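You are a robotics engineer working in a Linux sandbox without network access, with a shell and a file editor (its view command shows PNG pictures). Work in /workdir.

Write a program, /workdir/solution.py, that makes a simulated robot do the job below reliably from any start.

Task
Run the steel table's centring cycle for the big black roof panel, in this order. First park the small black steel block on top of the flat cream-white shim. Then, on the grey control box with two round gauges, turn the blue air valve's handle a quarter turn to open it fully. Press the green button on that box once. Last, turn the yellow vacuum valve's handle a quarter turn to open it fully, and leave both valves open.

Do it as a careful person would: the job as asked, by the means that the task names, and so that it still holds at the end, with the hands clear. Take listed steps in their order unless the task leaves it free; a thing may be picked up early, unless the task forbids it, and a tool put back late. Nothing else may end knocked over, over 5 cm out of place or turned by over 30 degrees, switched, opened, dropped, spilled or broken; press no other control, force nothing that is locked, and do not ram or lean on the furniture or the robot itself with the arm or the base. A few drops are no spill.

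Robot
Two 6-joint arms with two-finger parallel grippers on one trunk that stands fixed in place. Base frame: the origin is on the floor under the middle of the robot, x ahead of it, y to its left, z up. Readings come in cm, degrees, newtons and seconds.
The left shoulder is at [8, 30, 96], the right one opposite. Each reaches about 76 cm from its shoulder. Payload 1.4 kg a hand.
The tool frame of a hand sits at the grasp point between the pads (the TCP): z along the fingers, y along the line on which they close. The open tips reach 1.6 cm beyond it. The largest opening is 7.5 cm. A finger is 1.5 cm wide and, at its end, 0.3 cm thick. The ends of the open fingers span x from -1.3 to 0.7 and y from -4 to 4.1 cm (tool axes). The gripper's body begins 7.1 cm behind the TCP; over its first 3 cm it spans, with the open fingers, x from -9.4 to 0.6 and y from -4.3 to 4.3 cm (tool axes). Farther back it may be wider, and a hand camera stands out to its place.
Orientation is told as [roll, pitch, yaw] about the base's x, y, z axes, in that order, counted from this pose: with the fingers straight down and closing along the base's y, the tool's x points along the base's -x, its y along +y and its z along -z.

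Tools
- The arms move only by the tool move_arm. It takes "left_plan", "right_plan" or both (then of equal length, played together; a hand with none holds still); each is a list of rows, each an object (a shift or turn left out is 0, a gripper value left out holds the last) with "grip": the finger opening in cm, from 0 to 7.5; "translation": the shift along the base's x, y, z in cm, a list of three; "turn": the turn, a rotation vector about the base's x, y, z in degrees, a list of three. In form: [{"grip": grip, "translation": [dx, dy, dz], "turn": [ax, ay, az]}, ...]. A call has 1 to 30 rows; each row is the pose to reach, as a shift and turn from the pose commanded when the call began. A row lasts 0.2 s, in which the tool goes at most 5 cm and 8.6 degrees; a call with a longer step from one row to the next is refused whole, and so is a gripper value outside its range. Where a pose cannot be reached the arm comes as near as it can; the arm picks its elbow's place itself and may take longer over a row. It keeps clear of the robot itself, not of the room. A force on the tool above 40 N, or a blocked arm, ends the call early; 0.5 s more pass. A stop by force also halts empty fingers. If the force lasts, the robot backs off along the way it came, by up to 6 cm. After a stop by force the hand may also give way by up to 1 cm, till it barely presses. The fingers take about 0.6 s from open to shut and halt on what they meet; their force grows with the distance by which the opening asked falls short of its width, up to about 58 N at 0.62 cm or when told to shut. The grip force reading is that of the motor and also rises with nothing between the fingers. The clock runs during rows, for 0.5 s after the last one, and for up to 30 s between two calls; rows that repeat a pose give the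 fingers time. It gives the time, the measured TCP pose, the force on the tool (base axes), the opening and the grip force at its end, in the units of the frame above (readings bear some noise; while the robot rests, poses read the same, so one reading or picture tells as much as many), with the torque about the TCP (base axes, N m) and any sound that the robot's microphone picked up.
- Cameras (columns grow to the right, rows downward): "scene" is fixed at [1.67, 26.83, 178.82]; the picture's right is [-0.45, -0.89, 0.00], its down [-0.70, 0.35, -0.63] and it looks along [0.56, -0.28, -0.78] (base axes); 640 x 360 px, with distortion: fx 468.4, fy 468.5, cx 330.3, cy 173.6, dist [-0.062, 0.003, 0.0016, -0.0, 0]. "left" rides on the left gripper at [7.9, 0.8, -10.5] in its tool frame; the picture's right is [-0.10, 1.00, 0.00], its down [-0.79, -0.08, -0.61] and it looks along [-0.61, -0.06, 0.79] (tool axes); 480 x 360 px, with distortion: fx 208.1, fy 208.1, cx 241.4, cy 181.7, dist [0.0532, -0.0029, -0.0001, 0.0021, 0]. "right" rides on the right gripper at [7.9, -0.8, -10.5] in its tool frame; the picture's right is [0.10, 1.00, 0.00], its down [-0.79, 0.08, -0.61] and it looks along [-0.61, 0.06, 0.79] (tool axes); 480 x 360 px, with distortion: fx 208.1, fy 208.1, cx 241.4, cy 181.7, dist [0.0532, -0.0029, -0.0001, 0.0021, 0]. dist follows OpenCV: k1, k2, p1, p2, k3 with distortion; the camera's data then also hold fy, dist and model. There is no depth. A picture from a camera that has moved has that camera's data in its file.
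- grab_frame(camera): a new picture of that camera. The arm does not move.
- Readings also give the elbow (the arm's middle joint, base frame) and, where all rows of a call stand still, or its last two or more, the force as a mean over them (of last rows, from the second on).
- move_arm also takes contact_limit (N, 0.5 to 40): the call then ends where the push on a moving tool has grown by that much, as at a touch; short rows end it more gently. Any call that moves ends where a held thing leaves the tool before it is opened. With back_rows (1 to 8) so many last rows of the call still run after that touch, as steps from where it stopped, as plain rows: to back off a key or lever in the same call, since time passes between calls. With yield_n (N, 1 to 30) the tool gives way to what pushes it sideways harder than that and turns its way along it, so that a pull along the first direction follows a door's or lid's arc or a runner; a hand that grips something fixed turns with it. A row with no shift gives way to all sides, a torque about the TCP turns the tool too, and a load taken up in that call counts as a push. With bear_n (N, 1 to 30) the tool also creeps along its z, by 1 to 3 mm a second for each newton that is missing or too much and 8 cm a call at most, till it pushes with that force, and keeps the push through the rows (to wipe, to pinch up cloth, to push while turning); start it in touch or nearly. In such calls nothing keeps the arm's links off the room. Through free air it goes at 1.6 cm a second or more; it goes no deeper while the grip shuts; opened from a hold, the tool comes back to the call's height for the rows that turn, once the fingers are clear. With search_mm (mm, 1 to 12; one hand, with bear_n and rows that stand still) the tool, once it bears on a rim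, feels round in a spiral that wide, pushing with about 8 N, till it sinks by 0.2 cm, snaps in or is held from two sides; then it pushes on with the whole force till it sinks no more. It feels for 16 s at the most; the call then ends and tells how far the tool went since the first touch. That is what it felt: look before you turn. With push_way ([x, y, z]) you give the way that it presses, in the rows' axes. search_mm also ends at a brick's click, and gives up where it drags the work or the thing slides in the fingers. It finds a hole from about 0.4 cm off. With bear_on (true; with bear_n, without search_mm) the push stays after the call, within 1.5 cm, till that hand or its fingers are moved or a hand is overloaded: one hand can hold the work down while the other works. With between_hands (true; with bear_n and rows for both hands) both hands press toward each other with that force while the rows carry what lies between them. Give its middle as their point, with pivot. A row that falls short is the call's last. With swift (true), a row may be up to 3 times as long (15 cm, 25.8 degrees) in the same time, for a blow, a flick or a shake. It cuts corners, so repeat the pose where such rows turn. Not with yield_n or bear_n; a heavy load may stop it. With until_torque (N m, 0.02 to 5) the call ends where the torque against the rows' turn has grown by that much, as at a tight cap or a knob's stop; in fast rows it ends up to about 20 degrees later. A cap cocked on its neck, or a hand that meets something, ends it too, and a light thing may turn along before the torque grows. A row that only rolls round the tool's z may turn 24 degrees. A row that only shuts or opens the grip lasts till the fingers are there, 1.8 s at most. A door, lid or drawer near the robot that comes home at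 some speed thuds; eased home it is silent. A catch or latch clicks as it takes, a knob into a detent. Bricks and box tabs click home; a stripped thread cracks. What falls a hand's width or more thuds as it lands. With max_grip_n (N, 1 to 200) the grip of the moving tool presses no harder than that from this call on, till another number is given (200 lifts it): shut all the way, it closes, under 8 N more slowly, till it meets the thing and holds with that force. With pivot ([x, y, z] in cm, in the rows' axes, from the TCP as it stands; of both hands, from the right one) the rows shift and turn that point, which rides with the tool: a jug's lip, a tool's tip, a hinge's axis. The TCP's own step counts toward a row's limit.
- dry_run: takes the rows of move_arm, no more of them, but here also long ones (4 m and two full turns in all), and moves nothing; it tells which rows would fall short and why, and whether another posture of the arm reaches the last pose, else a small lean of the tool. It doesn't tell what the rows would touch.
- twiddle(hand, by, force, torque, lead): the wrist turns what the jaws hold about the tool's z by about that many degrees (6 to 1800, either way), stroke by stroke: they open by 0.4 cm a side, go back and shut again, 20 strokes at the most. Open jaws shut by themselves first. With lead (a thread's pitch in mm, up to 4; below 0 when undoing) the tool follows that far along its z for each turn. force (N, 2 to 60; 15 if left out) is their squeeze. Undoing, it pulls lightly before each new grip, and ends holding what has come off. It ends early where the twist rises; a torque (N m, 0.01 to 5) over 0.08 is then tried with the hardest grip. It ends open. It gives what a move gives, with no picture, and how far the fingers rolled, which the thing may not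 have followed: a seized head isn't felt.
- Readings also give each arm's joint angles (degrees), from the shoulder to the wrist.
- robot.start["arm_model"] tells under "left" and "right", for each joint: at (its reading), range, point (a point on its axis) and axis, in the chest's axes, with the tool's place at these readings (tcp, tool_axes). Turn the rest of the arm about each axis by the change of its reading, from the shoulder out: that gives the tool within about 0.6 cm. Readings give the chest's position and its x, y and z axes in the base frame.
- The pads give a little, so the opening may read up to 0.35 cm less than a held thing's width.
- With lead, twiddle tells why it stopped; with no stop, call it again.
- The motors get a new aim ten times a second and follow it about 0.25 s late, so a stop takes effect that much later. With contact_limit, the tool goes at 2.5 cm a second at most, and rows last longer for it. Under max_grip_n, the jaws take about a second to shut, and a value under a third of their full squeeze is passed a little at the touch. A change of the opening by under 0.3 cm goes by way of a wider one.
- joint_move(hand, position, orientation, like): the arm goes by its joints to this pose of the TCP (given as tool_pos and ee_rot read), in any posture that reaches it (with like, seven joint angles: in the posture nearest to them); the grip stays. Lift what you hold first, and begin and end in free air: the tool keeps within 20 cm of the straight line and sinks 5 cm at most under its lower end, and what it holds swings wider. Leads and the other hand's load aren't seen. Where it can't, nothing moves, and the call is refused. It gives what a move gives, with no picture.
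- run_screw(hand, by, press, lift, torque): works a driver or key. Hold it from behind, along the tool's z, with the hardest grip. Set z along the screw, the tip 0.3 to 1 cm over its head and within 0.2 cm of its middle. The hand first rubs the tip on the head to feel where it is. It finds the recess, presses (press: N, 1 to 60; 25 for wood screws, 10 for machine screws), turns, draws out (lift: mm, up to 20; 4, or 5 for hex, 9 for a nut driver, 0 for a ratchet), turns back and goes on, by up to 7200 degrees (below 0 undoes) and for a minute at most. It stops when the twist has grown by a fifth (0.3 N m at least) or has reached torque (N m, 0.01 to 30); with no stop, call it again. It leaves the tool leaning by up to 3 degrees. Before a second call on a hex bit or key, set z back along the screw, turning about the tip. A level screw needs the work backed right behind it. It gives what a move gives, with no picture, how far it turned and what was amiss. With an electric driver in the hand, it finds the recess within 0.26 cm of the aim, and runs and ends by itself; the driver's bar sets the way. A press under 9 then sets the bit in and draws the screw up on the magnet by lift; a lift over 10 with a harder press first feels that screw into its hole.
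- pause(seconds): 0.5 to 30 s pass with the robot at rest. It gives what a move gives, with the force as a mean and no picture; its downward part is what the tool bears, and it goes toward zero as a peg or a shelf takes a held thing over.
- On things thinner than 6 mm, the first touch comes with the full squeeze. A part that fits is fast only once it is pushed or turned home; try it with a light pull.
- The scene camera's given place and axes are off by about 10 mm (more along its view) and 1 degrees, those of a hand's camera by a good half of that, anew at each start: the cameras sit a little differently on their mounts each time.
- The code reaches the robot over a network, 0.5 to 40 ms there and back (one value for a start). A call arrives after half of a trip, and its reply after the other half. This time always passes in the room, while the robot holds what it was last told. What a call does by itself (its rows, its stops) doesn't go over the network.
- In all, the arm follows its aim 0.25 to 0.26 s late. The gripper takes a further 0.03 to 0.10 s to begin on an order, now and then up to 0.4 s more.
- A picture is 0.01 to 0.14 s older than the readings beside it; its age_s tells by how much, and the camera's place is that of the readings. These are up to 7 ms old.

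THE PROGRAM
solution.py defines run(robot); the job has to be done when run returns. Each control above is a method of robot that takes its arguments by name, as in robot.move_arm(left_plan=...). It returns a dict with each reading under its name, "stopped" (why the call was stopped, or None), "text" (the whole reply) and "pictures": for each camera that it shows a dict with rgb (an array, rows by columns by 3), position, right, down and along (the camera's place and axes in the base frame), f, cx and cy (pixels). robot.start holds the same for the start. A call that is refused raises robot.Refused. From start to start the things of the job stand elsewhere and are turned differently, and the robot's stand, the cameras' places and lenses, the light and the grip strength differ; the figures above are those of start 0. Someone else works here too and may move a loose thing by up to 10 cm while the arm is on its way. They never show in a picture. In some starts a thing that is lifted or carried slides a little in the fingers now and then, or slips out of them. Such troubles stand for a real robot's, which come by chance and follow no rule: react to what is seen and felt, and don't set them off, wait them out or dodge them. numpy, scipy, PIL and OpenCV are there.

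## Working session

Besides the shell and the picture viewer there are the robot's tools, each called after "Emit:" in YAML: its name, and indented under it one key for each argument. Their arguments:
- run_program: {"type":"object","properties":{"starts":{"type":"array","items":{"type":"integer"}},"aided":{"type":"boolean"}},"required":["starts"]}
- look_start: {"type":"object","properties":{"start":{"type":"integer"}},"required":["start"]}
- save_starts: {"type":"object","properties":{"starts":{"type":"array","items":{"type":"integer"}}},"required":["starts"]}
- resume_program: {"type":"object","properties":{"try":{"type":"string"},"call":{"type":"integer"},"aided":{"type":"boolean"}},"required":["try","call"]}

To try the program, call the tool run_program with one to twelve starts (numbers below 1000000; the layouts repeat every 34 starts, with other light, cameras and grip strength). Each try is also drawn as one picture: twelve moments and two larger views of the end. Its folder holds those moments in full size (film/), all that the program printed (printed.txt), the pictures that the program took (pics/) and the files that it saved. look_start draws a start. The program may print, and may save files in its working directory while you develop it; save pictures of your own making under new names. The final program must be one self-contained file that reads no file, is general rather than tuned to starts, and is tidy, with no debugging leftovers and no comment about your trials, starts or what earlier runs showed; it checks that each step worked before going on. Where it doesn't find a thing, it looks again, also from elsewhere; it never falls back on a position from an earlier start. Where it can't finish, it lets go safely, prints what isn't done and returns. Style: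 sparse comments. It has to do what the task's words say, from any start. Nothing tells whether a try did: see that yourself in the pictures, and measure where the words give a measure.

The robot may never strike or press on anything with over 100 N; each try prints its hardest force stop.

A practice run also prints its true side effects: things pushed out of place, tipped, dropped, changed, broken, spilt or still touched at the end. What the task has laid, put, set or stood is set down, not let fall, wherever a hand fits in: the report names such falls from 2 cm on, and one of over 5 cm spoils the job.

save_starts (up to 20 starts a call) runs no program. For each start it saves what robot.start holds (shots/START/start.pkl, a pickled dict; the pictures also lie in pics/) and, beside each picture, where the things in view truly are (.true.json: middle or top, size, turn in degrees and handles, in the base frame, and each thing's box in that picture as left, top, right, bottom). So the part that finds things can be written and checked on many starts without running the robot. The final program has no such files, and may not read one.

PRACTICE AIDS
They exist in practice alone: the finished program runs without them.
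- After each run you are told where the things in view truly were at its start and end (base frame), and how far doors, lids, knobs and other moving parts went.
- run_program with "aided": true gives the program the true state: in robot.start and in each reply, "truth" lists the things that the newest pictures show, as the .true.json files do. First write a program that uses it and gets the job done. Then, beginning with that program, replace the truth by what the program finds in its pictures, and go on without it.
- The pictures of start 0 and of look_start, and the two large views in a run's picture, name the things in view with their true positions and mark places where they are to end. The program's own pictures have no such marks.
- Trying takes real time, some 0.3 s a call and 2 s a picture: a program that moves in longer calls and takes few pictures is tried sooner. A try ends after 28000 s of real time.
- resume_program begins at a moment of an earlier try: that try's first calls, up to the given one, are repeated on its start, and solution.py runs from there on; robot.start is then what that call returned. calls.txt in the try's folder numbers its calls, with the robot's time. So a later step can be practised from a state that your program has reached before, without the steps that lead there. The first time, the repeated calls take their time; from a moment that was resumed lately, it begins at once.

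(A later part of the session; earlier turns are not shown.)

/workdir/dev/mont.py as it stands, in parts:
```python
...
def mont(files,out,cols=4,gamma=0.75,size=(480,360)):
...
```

View /workdir/v/a.png

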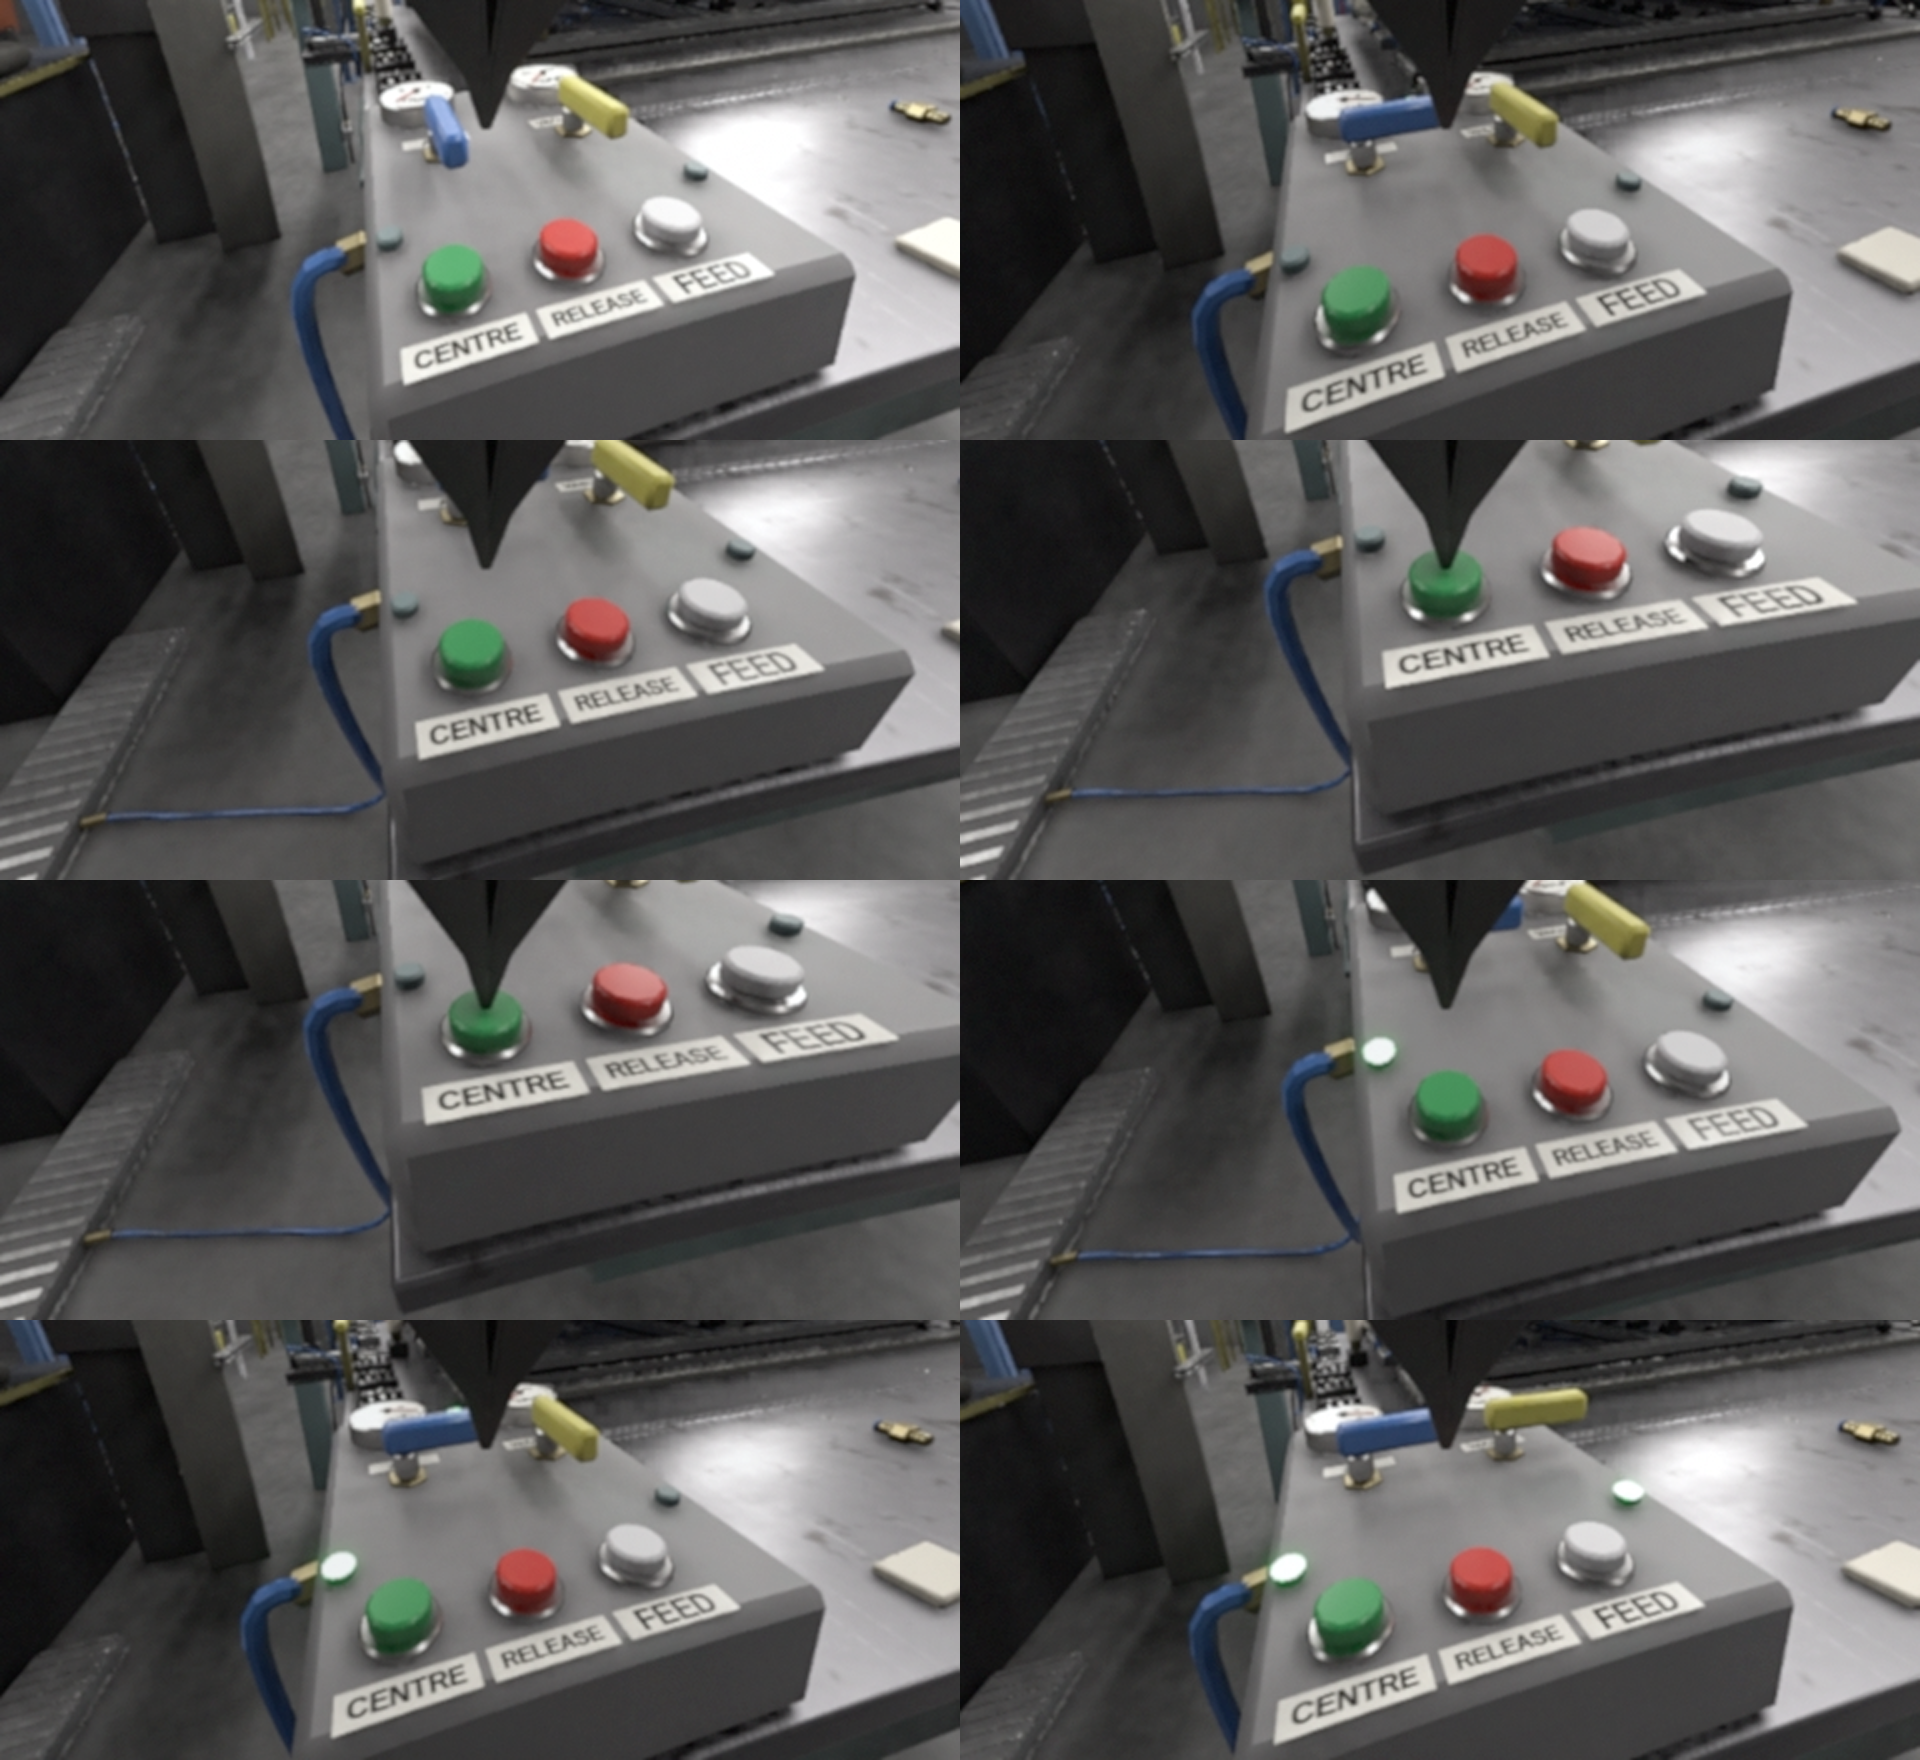

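```bash
cd /workdir; ls; ls dev; cat dev/vis.py; cat dev/kin.py
```

```text
all.txt
dev
pics
runs
shots
solution.py
start0
v
boxfit.py
e1.py
e2.py
e3.py
e4.py
e5.py
exp2.py
fing.pkl
fing.py
fing2.py
kin.py
kin0.py
lib0.py
mont.py
spy.py
vis.py
import itertools
from collections import namedtuple

import cv2
import numpy as np
from scipy.ndimage import gaussian_filter1d, map_coordinates, maximum_filter
from scipy.spatial.transform import Rotation

UP = np.array([0.0, 0.0, 1.0])


def turn(vector):
    return Rotation.from_rotvec(np.radians(vector)).as_matrix()


def turn_vector(matrix):
    return np.degrees(Rotation.from_matrix(matrix).as_rotvec())


def yawed(degrees):
    c, s = np.cos(np.radians(degrees)), np.sin(np.radians(degrees))
    return np.array([[c, -s, 0], [s, c, 0], [0, 0, 1]])


def bar(size, chamfer, centre=(0, 0, 0)):
    signs = np.array(list(itertools.product((-1, 1), repeat=3)))
    cuts = chamfer * (1 - np.eye(3))
    return np.vstack([signs * (np.array(size) / 2 - cut) for cut in cuts]) + centre


def ring(x, y, z, radius, count=20):
    a = np.linspace(0, 2 * np.pi, count, endpoint=False)
    return np.c_[x + radius * np.cos(a), y + radius * np.sin(a), np.full(count, z)]


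def sample(image, uv):
    return map_coordinates(image, [uv[..., 1], uv[..., 0]], order=1, mode="nearest")


class View:
    def __init__(self, picture, place=None, axes=None):
        rgb = picture["rgb"].astype(np.float32)
        grey = rgb.mean(2, keepdims=True)
        usable = (grey[..., 0] > 30) & (rgb.max(2) < 245)
        self.rgb = rgb / np.median((rgb / (grey + 1e-3))[usable], axis=0)
        self.lens = picture
        self.place = np.array(picture["position"], float) if place is None else place
        self.axes = np.array([picture[k] for k in ("right", "down", "along")], float).T if axes is None else axes
        self.pivot = self.place
        self.hidden = np.zeros(rgb.shape[:2], np.uint8)
        r, g, b = cv2.split(cv2.GaussianBlur(self.rgb, (0, 0), 0.6))
        light = 60 * np.log((r + g + b) / 3 + 15)
        self.channels = {"light": light, "dark": -light, "green": g - (r + b) / 2, "red": r - (g + b) / 2,
                         "blue": b - r, "yellow": (r + g) / 2 - b}

    def pixels(self, local):
        lens = self.lens
        depth = np.maximum(local[..., 2], 0.5)
        x, y = (np.clip(local[..., k] / depth, -2, 2) for k in (0, 1))
        k1, k2, p1, p2, k3 = lens.get("dist", np.zeros(5))
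        r = x * x + y * y
        u = x * k + 2 * p1 * x * y + p2 * (r + 2 * x * x)
        v = y * k + 2 * p2 * x * y + p1 * (r + 2 * y * y)
        return np.stack([lens["f"] * u + lens["cx"], lens.get("fy", lens["f"]) * v + lens["cy"]], -1)

    def project(self, points, lean=None):
        if lean is not None:
            points = (points - self.pivot) @ turn(lean) + self.pivot
        return self.pixels((points - self.place) @ self.axes)

    def at_height(self, uv, z):
        lens = self.lens
        matrix = np.array([[lens["f"], 0, lens["cx"]], [0, lens.get("fy", lens["f"]), lens["cy"]], [0, 0, 1]])
        xy = cv2.undistortPoints(np.array([[uv]], float), matrix, np.array(lens.get("dist", np.zeros(5)), float))
        ray = self.axes @ np.append(xy[0, 0], 1)
        return self.place + ray * (z - self.place[2]) / min(ray[2], -1e-3)

    def shows(self, uv, margin=2):
        rows, columns = self.hidden.shape
        u, v = np.rint(uv[..., 0]).astype(int), np.rint(uv[..., 1]).astype(int)
        inside = (u >= margin) & (u < columns - margin) & (v >= margin) & (v < rows - margin)
        return inside & (self.hidden[v.clip(0, rows - 1), u.clip(0, columns - 1)] == 0)


def outline(uv, spacing=3.0):
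    """Even samples on the convex outline: weights on the vertices, and outward normals."""
    first = cv2.convexHull(uv.astype(np.float32), returnPoints=False)[:, 0]
    second = np.roll(first, -1)
    side = uv[second] - uv[first]
    length = np.linalg.norm(side, axis=1) + 1e-9
    ends = np.cumsum(length)
    count = int(np.clip(ends[-1] / spacing, 16, 48))
    along = (np.arange(count) + 0.5) * ends[-1] / count
    k = np.searchsorted(ends, along)
    share = (ends[k] - along) / length[k]
    weights = np.zeros((count, len(uv)))
    weights[np.arange(count), first[k]] += share
    weights[np.arange(count), second[k]] += 1 - share
    return weights, np.c_[side[k, 1], -side[k, 0]] / length[k, None]


def find_edges(image, uv, normals, reach, reverse=0.0):
    """Offset and strength of the best fall of the image along each normal."""
    steps = np.arange(-reach - 1, reach + 1.01, 0.25)
    profile = sample(image, uv[:, None] + steps[:, None] * normals[:, None])
    fall = -4 * gaussian_filter1d(profile, 2, axis=1, order=1, mode="nearest")
    fall = np.maximum(fall, -reverse * fall)
    peak = (fall == maximum_filter(fall, (1, 5))) & (np.abs(steps) <= reach)
    best = (np.sqrt(np.maximum(fall, 0)) * peak * np.exp(-0.7 * (steps / reach) ** 2)).argmax(1)
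    rows = np.arange(len(uv))
    return steps[best], fall[rows, best] * peak[rows, best]


def solve(residuals, x, prior, sigma, rounds=3):
    """Robust Gauss-Newton with a Gaussian prior."""
    for _ in range(rounds):
        r = residuals(x)
        jacobian = np.array([residuals(x + 1e-3 * e) - r for e in np.diag(sigma)]).T / 1e-3
        weighted = jacobian.T / (1 + (r / 1.5) ** 2)
        x = x - sigma * np.linalg.solve(weighted @ jacobian + np.eye(len(x)), weighted @ r + (x - prior) / sigma)
    return x
import numpy as np
from scipy.spatial.transform import Rotation as Rot
SIDE={'left':1,'right':-1}
def rot(axis,deg): return Rot.from_rotvec(np.array(axis,float)*np.radians(deg)).as_matrix()
R0=np.diag([-1.,1,-1])
def orient(az,tilt,roll=0):
    return rot([0,0,1],az)@rot([0,1,0],-tilt)@R0@rot([0,0,1],roll)
def ik(hand,p,R):
    s=SIDE[hand]
    W=p-16.63*R[:,2]-4.4*R[:,0]
    d=W-np.array([6,30*s,96.])
    a=np.arctan2(d[1],d[0]);Rl=rot([0,0,1],-np.degrees(a))@R
    z=Rl[:,2];yaw=np.arcsin(np.clip(z[1],-1,1));pitch=np.arctan2(-z[2],z[0])
    r=np.hypot(d[0],d[1])-2-7.4*np.cos(pitch);h=d[2]+7.4*np.sin(pitch)
    D=np.hypot(r,h);L1,L2=26.4,25.224
    c=(D*D-L1*L1-L2*L2)/(2*L1*L2)
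    bend=np.arccos(np.clip(c,-1,1))
    q2=np.arctan2(r,h)-np.arctan2(L2*np.sin(bend),L1+L2*np.cos(bend))
    q4=np.degrees(bend)+13.76;q2=np.degrees(q2)
    q5=np.degrees(pitch)-q2-(q4-90)
    x0=np.array([-np.sin(pitch),0,-np.cos(pitch)]);y0=np.cross(z,x0)
    roll=np.degrees(np.arctan2(Rl[:,0]@y0,Rl[:,0]@x0))
    return np.array([-s*np.degrees(a),q2,0,q4,q5,90+s*np.degrees(yaw),-s*roll]),L1+L2-D
if __name__=='__main__':
    import pickle
    np.set_printoptions(precision=1,suppress=True)
    for i in (0,28):
        s=pickle.load(open(f'shots/{i}/start.pkl','rb'))
        for h in SIDE:
            R=Rot.from_euler('xyz',s[h+'_ee_rot'],degrees=True).as_matrix()@R0
            print(ik(h,np.array(s[h+'_tool_pos']),R),s[h+'_joint angles'])
    for z in (92,99,102):
      print('z',z)
      for th in (0,15,25,30,35,40,45,50,55):
        row=[]
        for D in (0,15,30,45,60,75,90,105):
            best=0;lo=0
            for r in np.arange(20,80,.25):
                q,m=ik('right',np.array([6+r,-30,z]),orient(D,th))
                if m>0.8 and abs(q[4])<85 and abs(q[6])<114: best=r;lo=lo or r
            row.append(f'{lo:4.0f}-{best:4.1f}')
        print(th,' '.join(row))
```

```bash
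cd /workdir; cat dev/exp2.py; cat dev/spy.py; cat dev/fing2.py; cat dev/mont.py
```

```text
FINGERS_DOWN = np.diag([-1.0, 1.0, -1.0])
def hand_axes(heading, tilt):
    return yawed(heading) @ turn([0, -tilt, 0]) @ FINGERS_DOWN
FINGER_EDGES = [((0.79, 0.15, 1.2), (0.79, 0.62, -1.34), 6), ((0.79, 0.62, -1.34), (0.79, 1.89, -4.4), 8),
                ((-2.63, 0.03, -1.01), (-4.54, 0.14, -3.3), 8), ((0.79, -0.12, 0), (0.79, 0.24, -5), 6),
                ((0.79, 0.08, 1.2), (0.79, 0.18, 1.2), 3)]
def box_parts(air,vac):
    P=[]
    for y,c in ((1.5,'green'),(-3.5,'red')):
        P.append((np.vstack([ring(-11,y,96.52,1.17),ring(-11,y,97.14,1.17),ring(-11,y,97.3,1.01)]),c))
    for y,c,a in ((0,'blue',air),(-9.5,'yellow',vac)):
        P.append((bar((6.42,1.42,1.93),.31,(-2.17,0,98.85))@yawed(a).T+[0,y,0],c))
    for y in (.5,-10.5): P.append((ring(7.5,y,97.62,3.06),'light'))
    for y in (1.5,-3.5,-8.5): P.append((np.array([(x,y+d,96.02) for x in(-14.15,-12.88) for d in (-2.32,2.32)]),'light'))
    return P
class Arm:
    def __init__(s,robot,side,mount):
        s.robot=robot;s.side=side;s.r=robot.start;s.aim=s.pos;s.aimR=s.R
        p=robot.start['pictures'][side];v=View(p)
        s.nt=s.R.T@(v.place-s.pos);s.nR=s.R.T@v.axes;s.mount=np.array(mount)
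    pos=property(lambda s:np.array(s.r[s.side+'_tool_pos']))
    R=property(lambda s:Rotation.from_euler('xyz',s.r[s.side+'_ee_rot'],degrees=True).as_matrix()@FINGERS_DOWN)
    def move(s,p,R=None,grip=None,step=3,tag=''):
        R=s.aimR if R is None else R;d=p-s.aim;w=turn_vector(R@s.aimR.T)
        n=int(max(1,np.ceil(np.linalg.norm(d)/step),np.ceil(np.linalg.norm(w)/7)))
        rows=[{'translation':(d*k/n).tolist(),'turn':(w*k/n).tolist()} for k in range(1,n+1)]
        if grip is not None: rows[0]['grip']=grip
        s.r=s.robot.move_arm(**{s.side+'_plan':rows});s.aim=np.array(p,float);s.aimR=R
        ex={k:v for k,v in s.r.items() if 'sound' in k or 'heard' in k}
        tr={t['name'][:5]:t.get('now') for t in s.r.get('truth',[]) if 'now' in t}
        print(tag,'pos',s.pos,'lag',s.aim-s.pos,turn_vector(s.aimR@s.R.T),'F',s.r[s.side+'_force'],s.r['stopped'] or '',ex or '',[l for l in s.r['text'].split('\n') if not l.startswith(('left','right','chest'))])
    def settle(s,p,tol=.12):
        for k in range(6):
            e=p-s.pos
            if np.abs(e).max()<tol: break
            s.move(s.aim+e,tag=' settle')
    def look(s):
        r=s.robot.grab_frame(camera=s.side);p=r['pictures'][s.side];v=View(p)
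        print('   truth',{t['name'][:5]:t.get('now') for t in r.get('truth',[]) if 'now' in t})
        R=v.axes@s.nR.T;t=v.place-R@s.nt
        v.place=t+R@(s.nt+s.mount[:3]);v.axes=R@turn(s.mount[3:])@s.nR;v.pivot=t
        o=s.r[s.side+'_opening']/2
        for g in (1,-1):
            F=np.array([(.8,o-.15,1.3),(.8,o+.3,1.3),(-1,o-.1,1.6),(.8,o+2.4,-4.5),(.8,o+2.4,-7),(-8,o,-7)])*[1,g,1]
            cv2.fillConvexPoly(v.hidden,cv2.convexHull(v.project(t+F@R.T).astype(np.int32)),1)
        return v
def fitbox(v,x0,sig,reaches):
    x=x0.copy()
    def px(x,Ws=None):
        P=[p for p,c in box_parts(*x[7:9])]
        if Ws: P=[np.vstack([W@p for W,p in zip(Ws,P)])]
        return [v.project(p@yawed(x[3]).T+x[:3],x[4:7]) for p in P]
    for reach in reaches:
        Ws=[];N=[];U=[];Wt=[]
        for uv,(p,c) in zip(px(x),box_parts(0,0)):
            W,n=outline(uv);u=W@uv;d,e=find_edges(v.channels[c],u,n,reach)
            Ws.append(W);N.append(n);U.append(u+d[:,None]*n);Wt.append(np.clip(e/6,0,1)*v.shows(u))
        N=np.vstack(N);U=np.vstack(U);Wt=np.concatenate(Wt)
        x=solve(lambda x:((px(x,Ws)[0]-U)*N).sum(1)*Wt/(reach/3),x,x0,sig)
    print('   box',x);return x
def run(robot):
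    L=Arm(robot,'left',MOUNT);Rr=Arm(robot,'right',np.zeros(6))
    L.move(np.array([30,30,104.]),hand_axes(0,25),grip=0);Rr.move(np.array([32,-30,104.]),hand_axes(0,25))
    L.move(np.array([48,23,106.]),hand_axes(-10,38))
    sig=np.array([.6,.6,.6,.1,1,1,1,5,5])
    x=fitbox(L.look(),np.r_[60.5,23,.8,0,1.4,4.2,-1.7,0,0],sig,(12,8,5,3,2))
    EDGE=np.array([-1.3,0,1.2]);TIP=np.array([.35,0,1.45])
    def valve(k,y):
        nonlocal x
        R=hand_axes(-10,40);off=R@EDGE;off[2]=(R@TIP)[2]
        def arc(a,z):
            a=np.radians(a);return x[:3]+[0,y,z]+3.7*np.array([-np.cos(a),-np.sin(a),0])-off
        L.move(arc(-35,101.5),R);L.settle(arc(-35,101.5),.25)
        x=fitbox(L.look(),x,sig,(8,5,3,2))
        L.move(L.aim+arc(-35,97.8)-L.pos,step=1.5);L.settle(arc(-35,97.8),.25)
        for j in range(13):
            d=L.pos+off-x[:3]-[0,y,0];a=np.degrees(np.arctan2(-d[1],-d[0]))
            print('angle',round(a,1),'radius',np.hypot(d[0],d[1]).round(2),'z',d[2].round(2))
            L.move(L.aim+arc(a+12,97.8)-L.pos,step=.5,tag='push')
            if j%3==0 or j>8: L.look()
        L.move(L.pos+[-1.2,0,0],tag='back');L.move(arc(55,103),tag='up');L.move(np.array([48,21,106.]))
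        x[7+k]=85;x=fitbox(L.look(),x,sig,(12,8,5,3,2))
    robot.grab_frame(camera='scene')
    valve(0,0)
    robot.grab_frame(camera='scene')
    R=hand_axes(-5,25)
    btn=lambda z:x[:3]+[-11,1.5,z]-R@TIP
    L.move(btn(100.5),R);x=fitbox(L.look(),x,sig,(12,8,5,3,2))
    L.move(L.aim+btn(98.5)-L.pos);L.settle(btn(98.5));x=fitbox(L.look(),x,sig,(5,3,2));L.settle(btn(98.2))
    for j in range(10):
        e=btn(0)-L.pos;L.move(L.aim+[e[0]*.5,e[1]*.5,-.4],tag='press');print('tip z',(L.pos+R@TIP-x[:3])[2].round(2));L.look()
    L.move(btn(101),tag='up');L.look()
    for j in range(3):
        robot.grab_frame(camera='scene');print(robot.pause(seconds=1)['text'][-200:])
    L.move(np.array([48,21,106.]),hand_axes(-10,38));x=fitbox(L.look(),x,sig,(12,8,5,3,2))
    valve(1,-9.5)
    robot.grab_frame(camera='scene')


import pickle as _pickle, time as _time
class _Spy:
    def __init__(s, robot):
        s._r = robot; s.start = robot.start; s.Refused = robot.Refused; s.log = [('start', {}, robot.start)]
    def __getattr__(s, name):
        def call(**kw):
            r = getattr(s._r, name)(**kw)
            s.log.append((name, kw, {k: v for k, v in r.items()}))
            return r
        return call
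_run = run
def run(robot):
    np.set_printoptions(precision=2, suppress=True, linewidth=200)
    spy = _Spy(robot)
    try:
        _run(spy)
    finally:
        _pickle.dump(spy.log, open('log.pkl', 'wb'))
import sys;sys.path.insert(0,'dev')
from fing import *
par0=np.array([.6,1.6, .3,.6,-.8,2.15, -1.2,1.1,-5.3,.22, .03,.35])
def segs(q):
    x,za,y1,y2,z2,y3,xi,zi,xj,yj,yc,yd=q
    return np.array([[(x,y1,1.2),(x,y2,z2)],[(x,y2,z2),(x,y3,-4.4)],[(xi,.03,zi),(xj,yj,-3.3)],[(x,yc,0),(x,yd,-5)],[(x,.08,za),(x,.18,za)]])
N=[6,8,8,6,3]
def pts(q,o):
    S=segs(q);P=[];T=[]
    for k,((a,b),n) in enumerate(zip(S,N)):
        if o<5 and k in(2,3): continue
        f=(np.arange(n)+.5)/n
        for s in (1,-1):
            P.append((a+f[:,None]*(b-a)+[0,o/2,0])*[1,s,1]);T.append(np.tile((b-a)*[1,s,1],(n,1)))
    return np.vstack(P),np.vstack(T)
def grads(ims):
    g=np.log(np.mean(ims,0).mean(2)+12);g=gaussian_filter(g,.7)
    return np.gradient(g)[::-1]
def normals(h,m,P,T):
    u=proj(h,m,P);d=proj(h,m,P+.01*T)-u;d/=np.linalg.norm(d,axis=1)[:,None]
    return u,np.c_[d[:,1],-d[:,0]]
def samp(a,u): return map_coordinates(a,[u[...,1],u[...,0]],order=1,mode='nearest')
def coarse(h,G,o):
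    P,T=pts(par0,o);u,n=normals(h,np.zeros(6),P,T)
    g=np.arange(-1.5,1.51,.1);M=np.stack(np.meshgrid(g,g,g),-1).reshape(-1,3)
    u=proj(h,np.zeros(6),P[None]-M[:,None])
    s=np.minimum(np.abs(samp(G[0],u)*n[:,0]+samp(G[1],u)*n[:,1]),.06).mean(1)
    return np.r_[M[s.argmax()],0,0,0],s.max()
def measure(h,m,G,q,o,reach):
    P,T=pts(q,o);u,n=normals(h,m,P,T);s=np.arange(-reach,reach+.01,.1)
    uu=u[:,None]+s[:,None]*n[:,None]
    e=np.abs(samp(G[0],uu)*n[:,:1]+samp(G[1],uu)*n[:,1:]);e=gaussian_filter1d(e,3,axis=1)
    k=e.argmax(1);w=np.minimum(e.max(1)/.04,1)*(k>0)*(k<len(s)-1)
    return u+s[k,None]*n,n,w
if __name__=='__main__':
  data={}
  for i in range(34):
    s=pickle.load(open(f'shots/{i}/start.pkl','rb'))
    for h in NOM: data[i,h]=[(grads([s['pictures'][h]['rgb']]),7.5)]
  for i in (0,3,9):
    log=pickle.load(open(f'runs/006_start{i}/log.pkl','rb'))
    for h in NOM:
        acc={}
        for tag,r in log:
            if 'left_tool_pos' in r: last=r
            if h in r['pictures']: acc.setdefault(round(last[h+'_opening']/1.5),[]).append((r['pictures'][h]['rgb'],last[h+'_opening']))
        data[i,h]=[(grads([a for a,b in acc[k]]),np.mean([b for a,b in acc[k]])) for k in (5,2,0)]
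  M={}
  for k,v in data.items():
    M[k],sc=coarse(k[1],*v[0]);print(k,M[k][:3],round(sc,3),[round(o,2) for g,o in v])
  q=par0.copy();keys=list(data)
  for it,reach in enumerate((4,3,2,2)):
    meas={k:[measure(k[1],M[k],G,q,o,reach) for G,o in data[k]] for k in keys}
    def res1(k,m,q):
        return np.concatenate([((proj(k[1],m,pts(q,o)[0])-u)*n).sum(1)*w/.4 for (G,o),(u,n,w) in zip(data[k],meas[k])]+[m[:3]/.45,m[3:]/.4])
    def f(x): return np.concatenate([res1(k,x[12+6*j:18+6*j],x[:12]) for j,k in enumerate(keys)]+[(x[:12]-par0)/.3])
    from scipy.sparse import lil_matrix
    ns=[len(res1(k,M[k],q)) for k in keys];J=lil_matrix((sum(ns)+12,12+6*len(keys)));J[:,:12]=1;a=0
    for j,n_ in enumerate(ns): J[a:a+n_,12+6*j:18+6*j]=1;a+=n_
    r=least_squares(f,np.r_[q,np.concatenate([M[k] for k in keys])],jac_sparsity=J,loss='soft_l1',f_scale=1.5,max_nfev=15)
    q=r.x[:12];M={k:r.x[12+6*j:18+6*j] for j,k in enumerate(keys)}
    print(q,np.median(np.abs(r.fun))*.4,np.mean(list(M.values()),0),np.std(list(M.values()),0))
  pickle.dump((q,M),open('dev/fing.pkl','wb'))
  ims=[]
  for k in keys[:16]:
    im=pickle.load(open(f'shots/{k[0]}/start.pkl','rb'))['pictures'][k[1]]['rgb']
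    im=(255*(im[...,::-1]/255.)**.6).astype(np.uint8);im=cv2.resize(im[130:330,40:440],None,fx=1.2,fy=1.2)
    for u in proj(k[1],M[k],pts(q,7.5)[0]): cv2.circle(im,tuple(int(v) for v in (u+.5-[40,130])*1.2),1,(0,0,255))
    ims.append(im)
  cv2.imwrite('v/a.png',np.vstack([np.hstack(ims[k:k+4]) for k in range(0,16,4)]))
import sys,glob,cv2,numpy as np
def mont(files,out,cols=4,gamma=0.75,size=(480,360)):
    ims=[]
    for f in files:
        im=cv2.imread(f) if isinstance(f,str) else f
        im=(255*(im/255.)**gamma).astype(np.uint8)
        s=min(size[0]/im.shape[1],size[1]/im.shape[0])
        im=cv2.resize(im,None,fx=s,fy=s,interpolation=cv2.INTER_CUBIC if s>1 else cv2.INTER_AREA)
        c=np.zeros((size[1],size[0],3),np.uint8);c[:im.shape[0],:im.shape[1]]=im[:size[1],:size[0]]
        if isinstance(f,str): cv2.putText(c,'/'.join(f.split('/')[-3::2])[:-4],(4,14),0,0.45,(0,255,255),1)
        ims.append(c)
    while len(ims)%cols: ims.append(np.zeros_like(ims[0]))
    cv2.imwrite(out,np.vstack([np.hstack(ims[i:i+cols]) for i in range(0,len(ims),cols)]))
if __name__=='__main__':
    mont(sys.argv[2:],sys.argv[1])
```

```bash
cd /workdir; python3 dev/mont.py v/a.png $(for i in 0 6 7 10 12 13 17 23 24 27 28 30; do echo shots/$i/pics/000_scene.png; done); cat shots/0/pics/000_scene.true.json | head -c 2500; ls runs runs/006_start0 | head -50
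```

```text
{"time_s": 0.0, "things": [{"name": "setting block", "centre": [56.4, -26.9, 91.2], "size": [4.0, 3.0, 2.5], "yaw": 161.0, "tilt": 0, "foot_top_z": [90.0, 92.5], "box": [419, 148, 435, 166]}, {"name": "nylon shim", "centre": [49.6, -4.5, 90.4], "size": [5.0, 3.0, 0.8], "yaw": 96.0, "tilt": 0, "foot_top_z": [90.0, 90.8], "box": [349, 204, 374, 224]}, {"name": "air valve", "centre": [58.6, 23.5, 98.7], "handles": [[57.0, 23.5, 98.9]], "moves": "turns", "axis": [0.0, 0.0, 1.0], "pivot": [60.5, 23.5, 96.3], "now": 0.0, "shut_open": [0.0, 90.0], "box": [215, 197, 232, 226]}, {"name": "green centre button", "centre": [49.5, 25.0, 96.9], "handles": [[49.5, 25.0, 97.3]], "moves": "slides", "axis": [0.0, 0.0, -1.0], "now": -0.0, "shut_open": [0.0, 0.4], "box": [227, 247, 239, 259]}, {"name": "vacuum valve", "centre": [58.6, 14.0, 98.7], "handles": [[57.0, 14.0, 98.9]], "moves": "turns", "axis": [0.0, 0.0, 1.0], "pivot": [60.5, 14.0, 96.3], "now": 0.0, "shut_open": [0.0, 90.0], "box": [258, 181, 275, 208]}, {"name": "red release button", "centre": [49.5, 20.0, 96.9], "handles": [[49.5, 20.0, 97.3]], "moves": "slides", "axis": [0.0, 0.0, -1.0], "now": -0.0, "shut_open": [0.0, 0.4], "box": [250, 238, 262, 249]}, {"name": "brass air union", "centre": [62.0, -22.5, 90.9], "size": [3.6, 2.0, 1.7], "yaw": 0.0, "tilt": 0, "foot_top_z": [90.0, 91.7], "box": [394, 142, 406, 155]}, {"name": "white feed button", "centre": [49.5, 15.0, 96.9], "handles": [[49.5, 15.0, 97.3]], "moves": "slides", "axis": [0.0, 0.0, -1.0], "now": -0.0, "shut_open": [0.0, 0.4], "box": [273, 228, 285, 239]}, {"name": "centring pusher", "centre": [79.7, -32.3, 94.3], "moves": "slides", "axis": [1.0, 0.0, 0.0], "now": 0.0, "shut_open": [0.0, 4.5], "box": [226, 2, 546, 163]}]}runs:
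002_start1
004_start0
005_start0
006_start0
006_start3
006_start9
007_start0

runs/006_start0:
calls.txt
film
film.png
log.pkl
pics
printed.txt
solution.py
```

View /workdir/v/a.png

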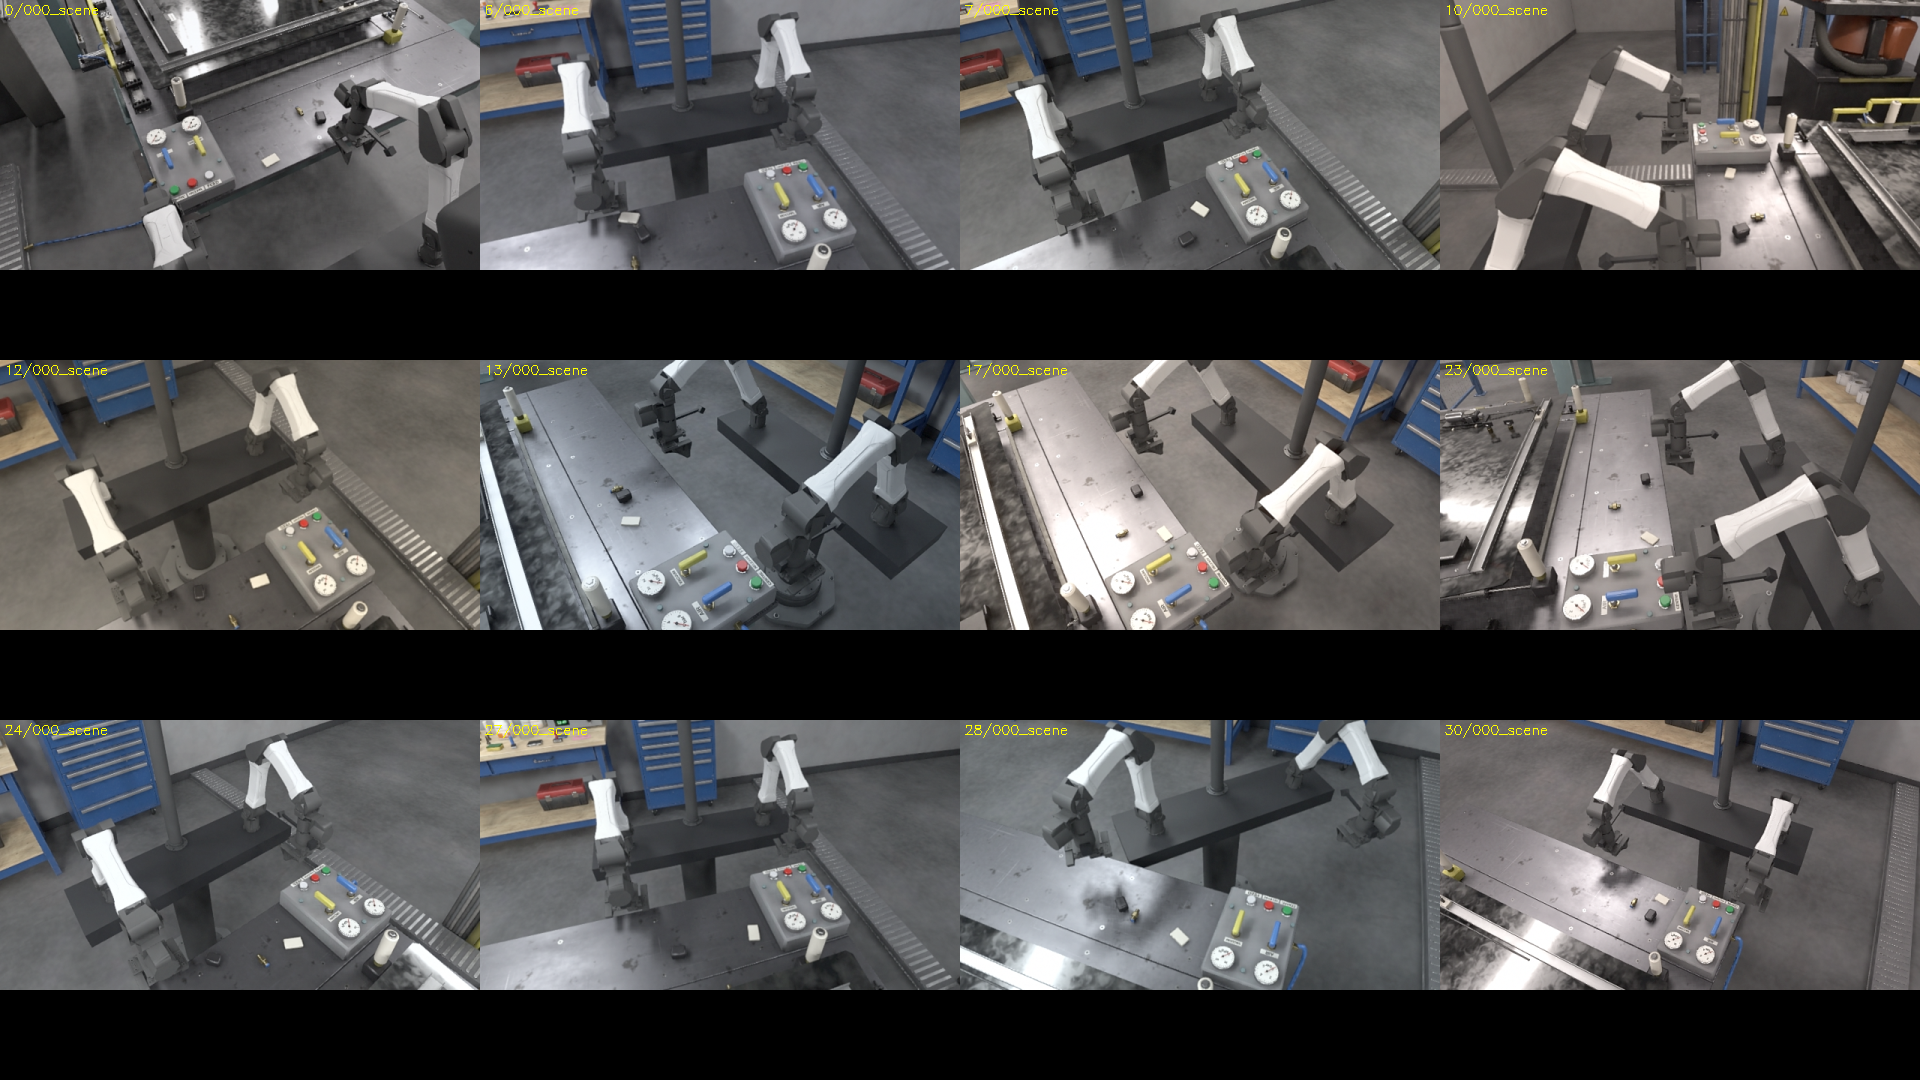

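```bash
cd /workdir; cat > /tmp/t.py <<'E'
import pickle,sys,numpy as np
sys.path.insert(0,'dev')
from mont import mont
ims=[]
for i in (0,3,9):
    log=pickle.load(open(f'runs/006_start{i}/log.pkl','rb'))
    for tag,r in log:
        if 'left_tool_pos' in r: last=r
        if 'right' in r['pictures'] and tag!='start':
            if i==0: print(tag,last['right_tool_pos'],last['right_ee_rot'],last['right_opening'])
            ims.append(r['pictures']['right']['rgb'][...,::-1])
print(len(ims))
mont([ims[k] for k in range(0,len(ims),3)][:16],'v/a.png')
E
python3 /tmp/t.py
```

```text
R0 [41.86, -20.21, 106.21] [0.3, -30.2, 14.5] 7.5
R1 [50.01, -26.95, 104.34] [-0.1, -39.6, 4.1] 7.5
R2 [52.97, -27.13, 99.34] [-0.1, -40.8, 3.7] 7.5
R3 [54.32, -27.03, 95.72] [0.0, -39.6, 3.4] 7.5
R4 [54.49, -27.05, 95.11] [0.3, -43.8, 3.3] 2.97
R5 [52.16, -29.63, 99.45] [-0.7, -41.1, 33.6] 7.48
R6 [51.98, -25.05, 98.9] [1.0, -40.1, -26.5] 7.48
R7 [47.88, -27.15, 99.56] [-0.4, -29.6, 3.2] 0.01
R8 [43.69, -7.74, 104.39] [0.3, -39.9, 30.0] 7.47
R9 [46.33, -6.24, 99.4] [0.0, -40.7, 30.3] 7.47
R10 [47.86, -5.71, 96.14] [-0.5, -39.9, 30.8] 7.47
R11 [47.9, -5.67, 94.65] [-0.3, -43.3, 30.7] 3.02
R12 [47.04, -8.77, 100.03] [-0.1, -41.5, 60.1] 7.48
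R13 [44.79, -4.64, 98.92] [0.5, -40.0, 0.6] 7.48
R14 [41.83, -8.96, 99.06] [0.0, -28.8, 29.7] 0.01
T0 [51.89, -39.9, 98.65] [-0.5, -45.9, -9.5] 7.48
T1 [52.26, -40.04, 94.65] [-0.4, -45.6, -9.5] 7.48
touch [52.35, -40.14, 92.34] [-0.6, -46.6, -9.5] 7.47
T0 [64.18, -39.93, 99.76] [0.5, -46.4, -10.2] 7.48
T1 [63.85, -39.98, 93.07] [0.3, -44.1, -10.1] 7.48
touch [64.05, -40.29, 92.34] [-0.4, -46.2, -10.2] 7.47
63
```

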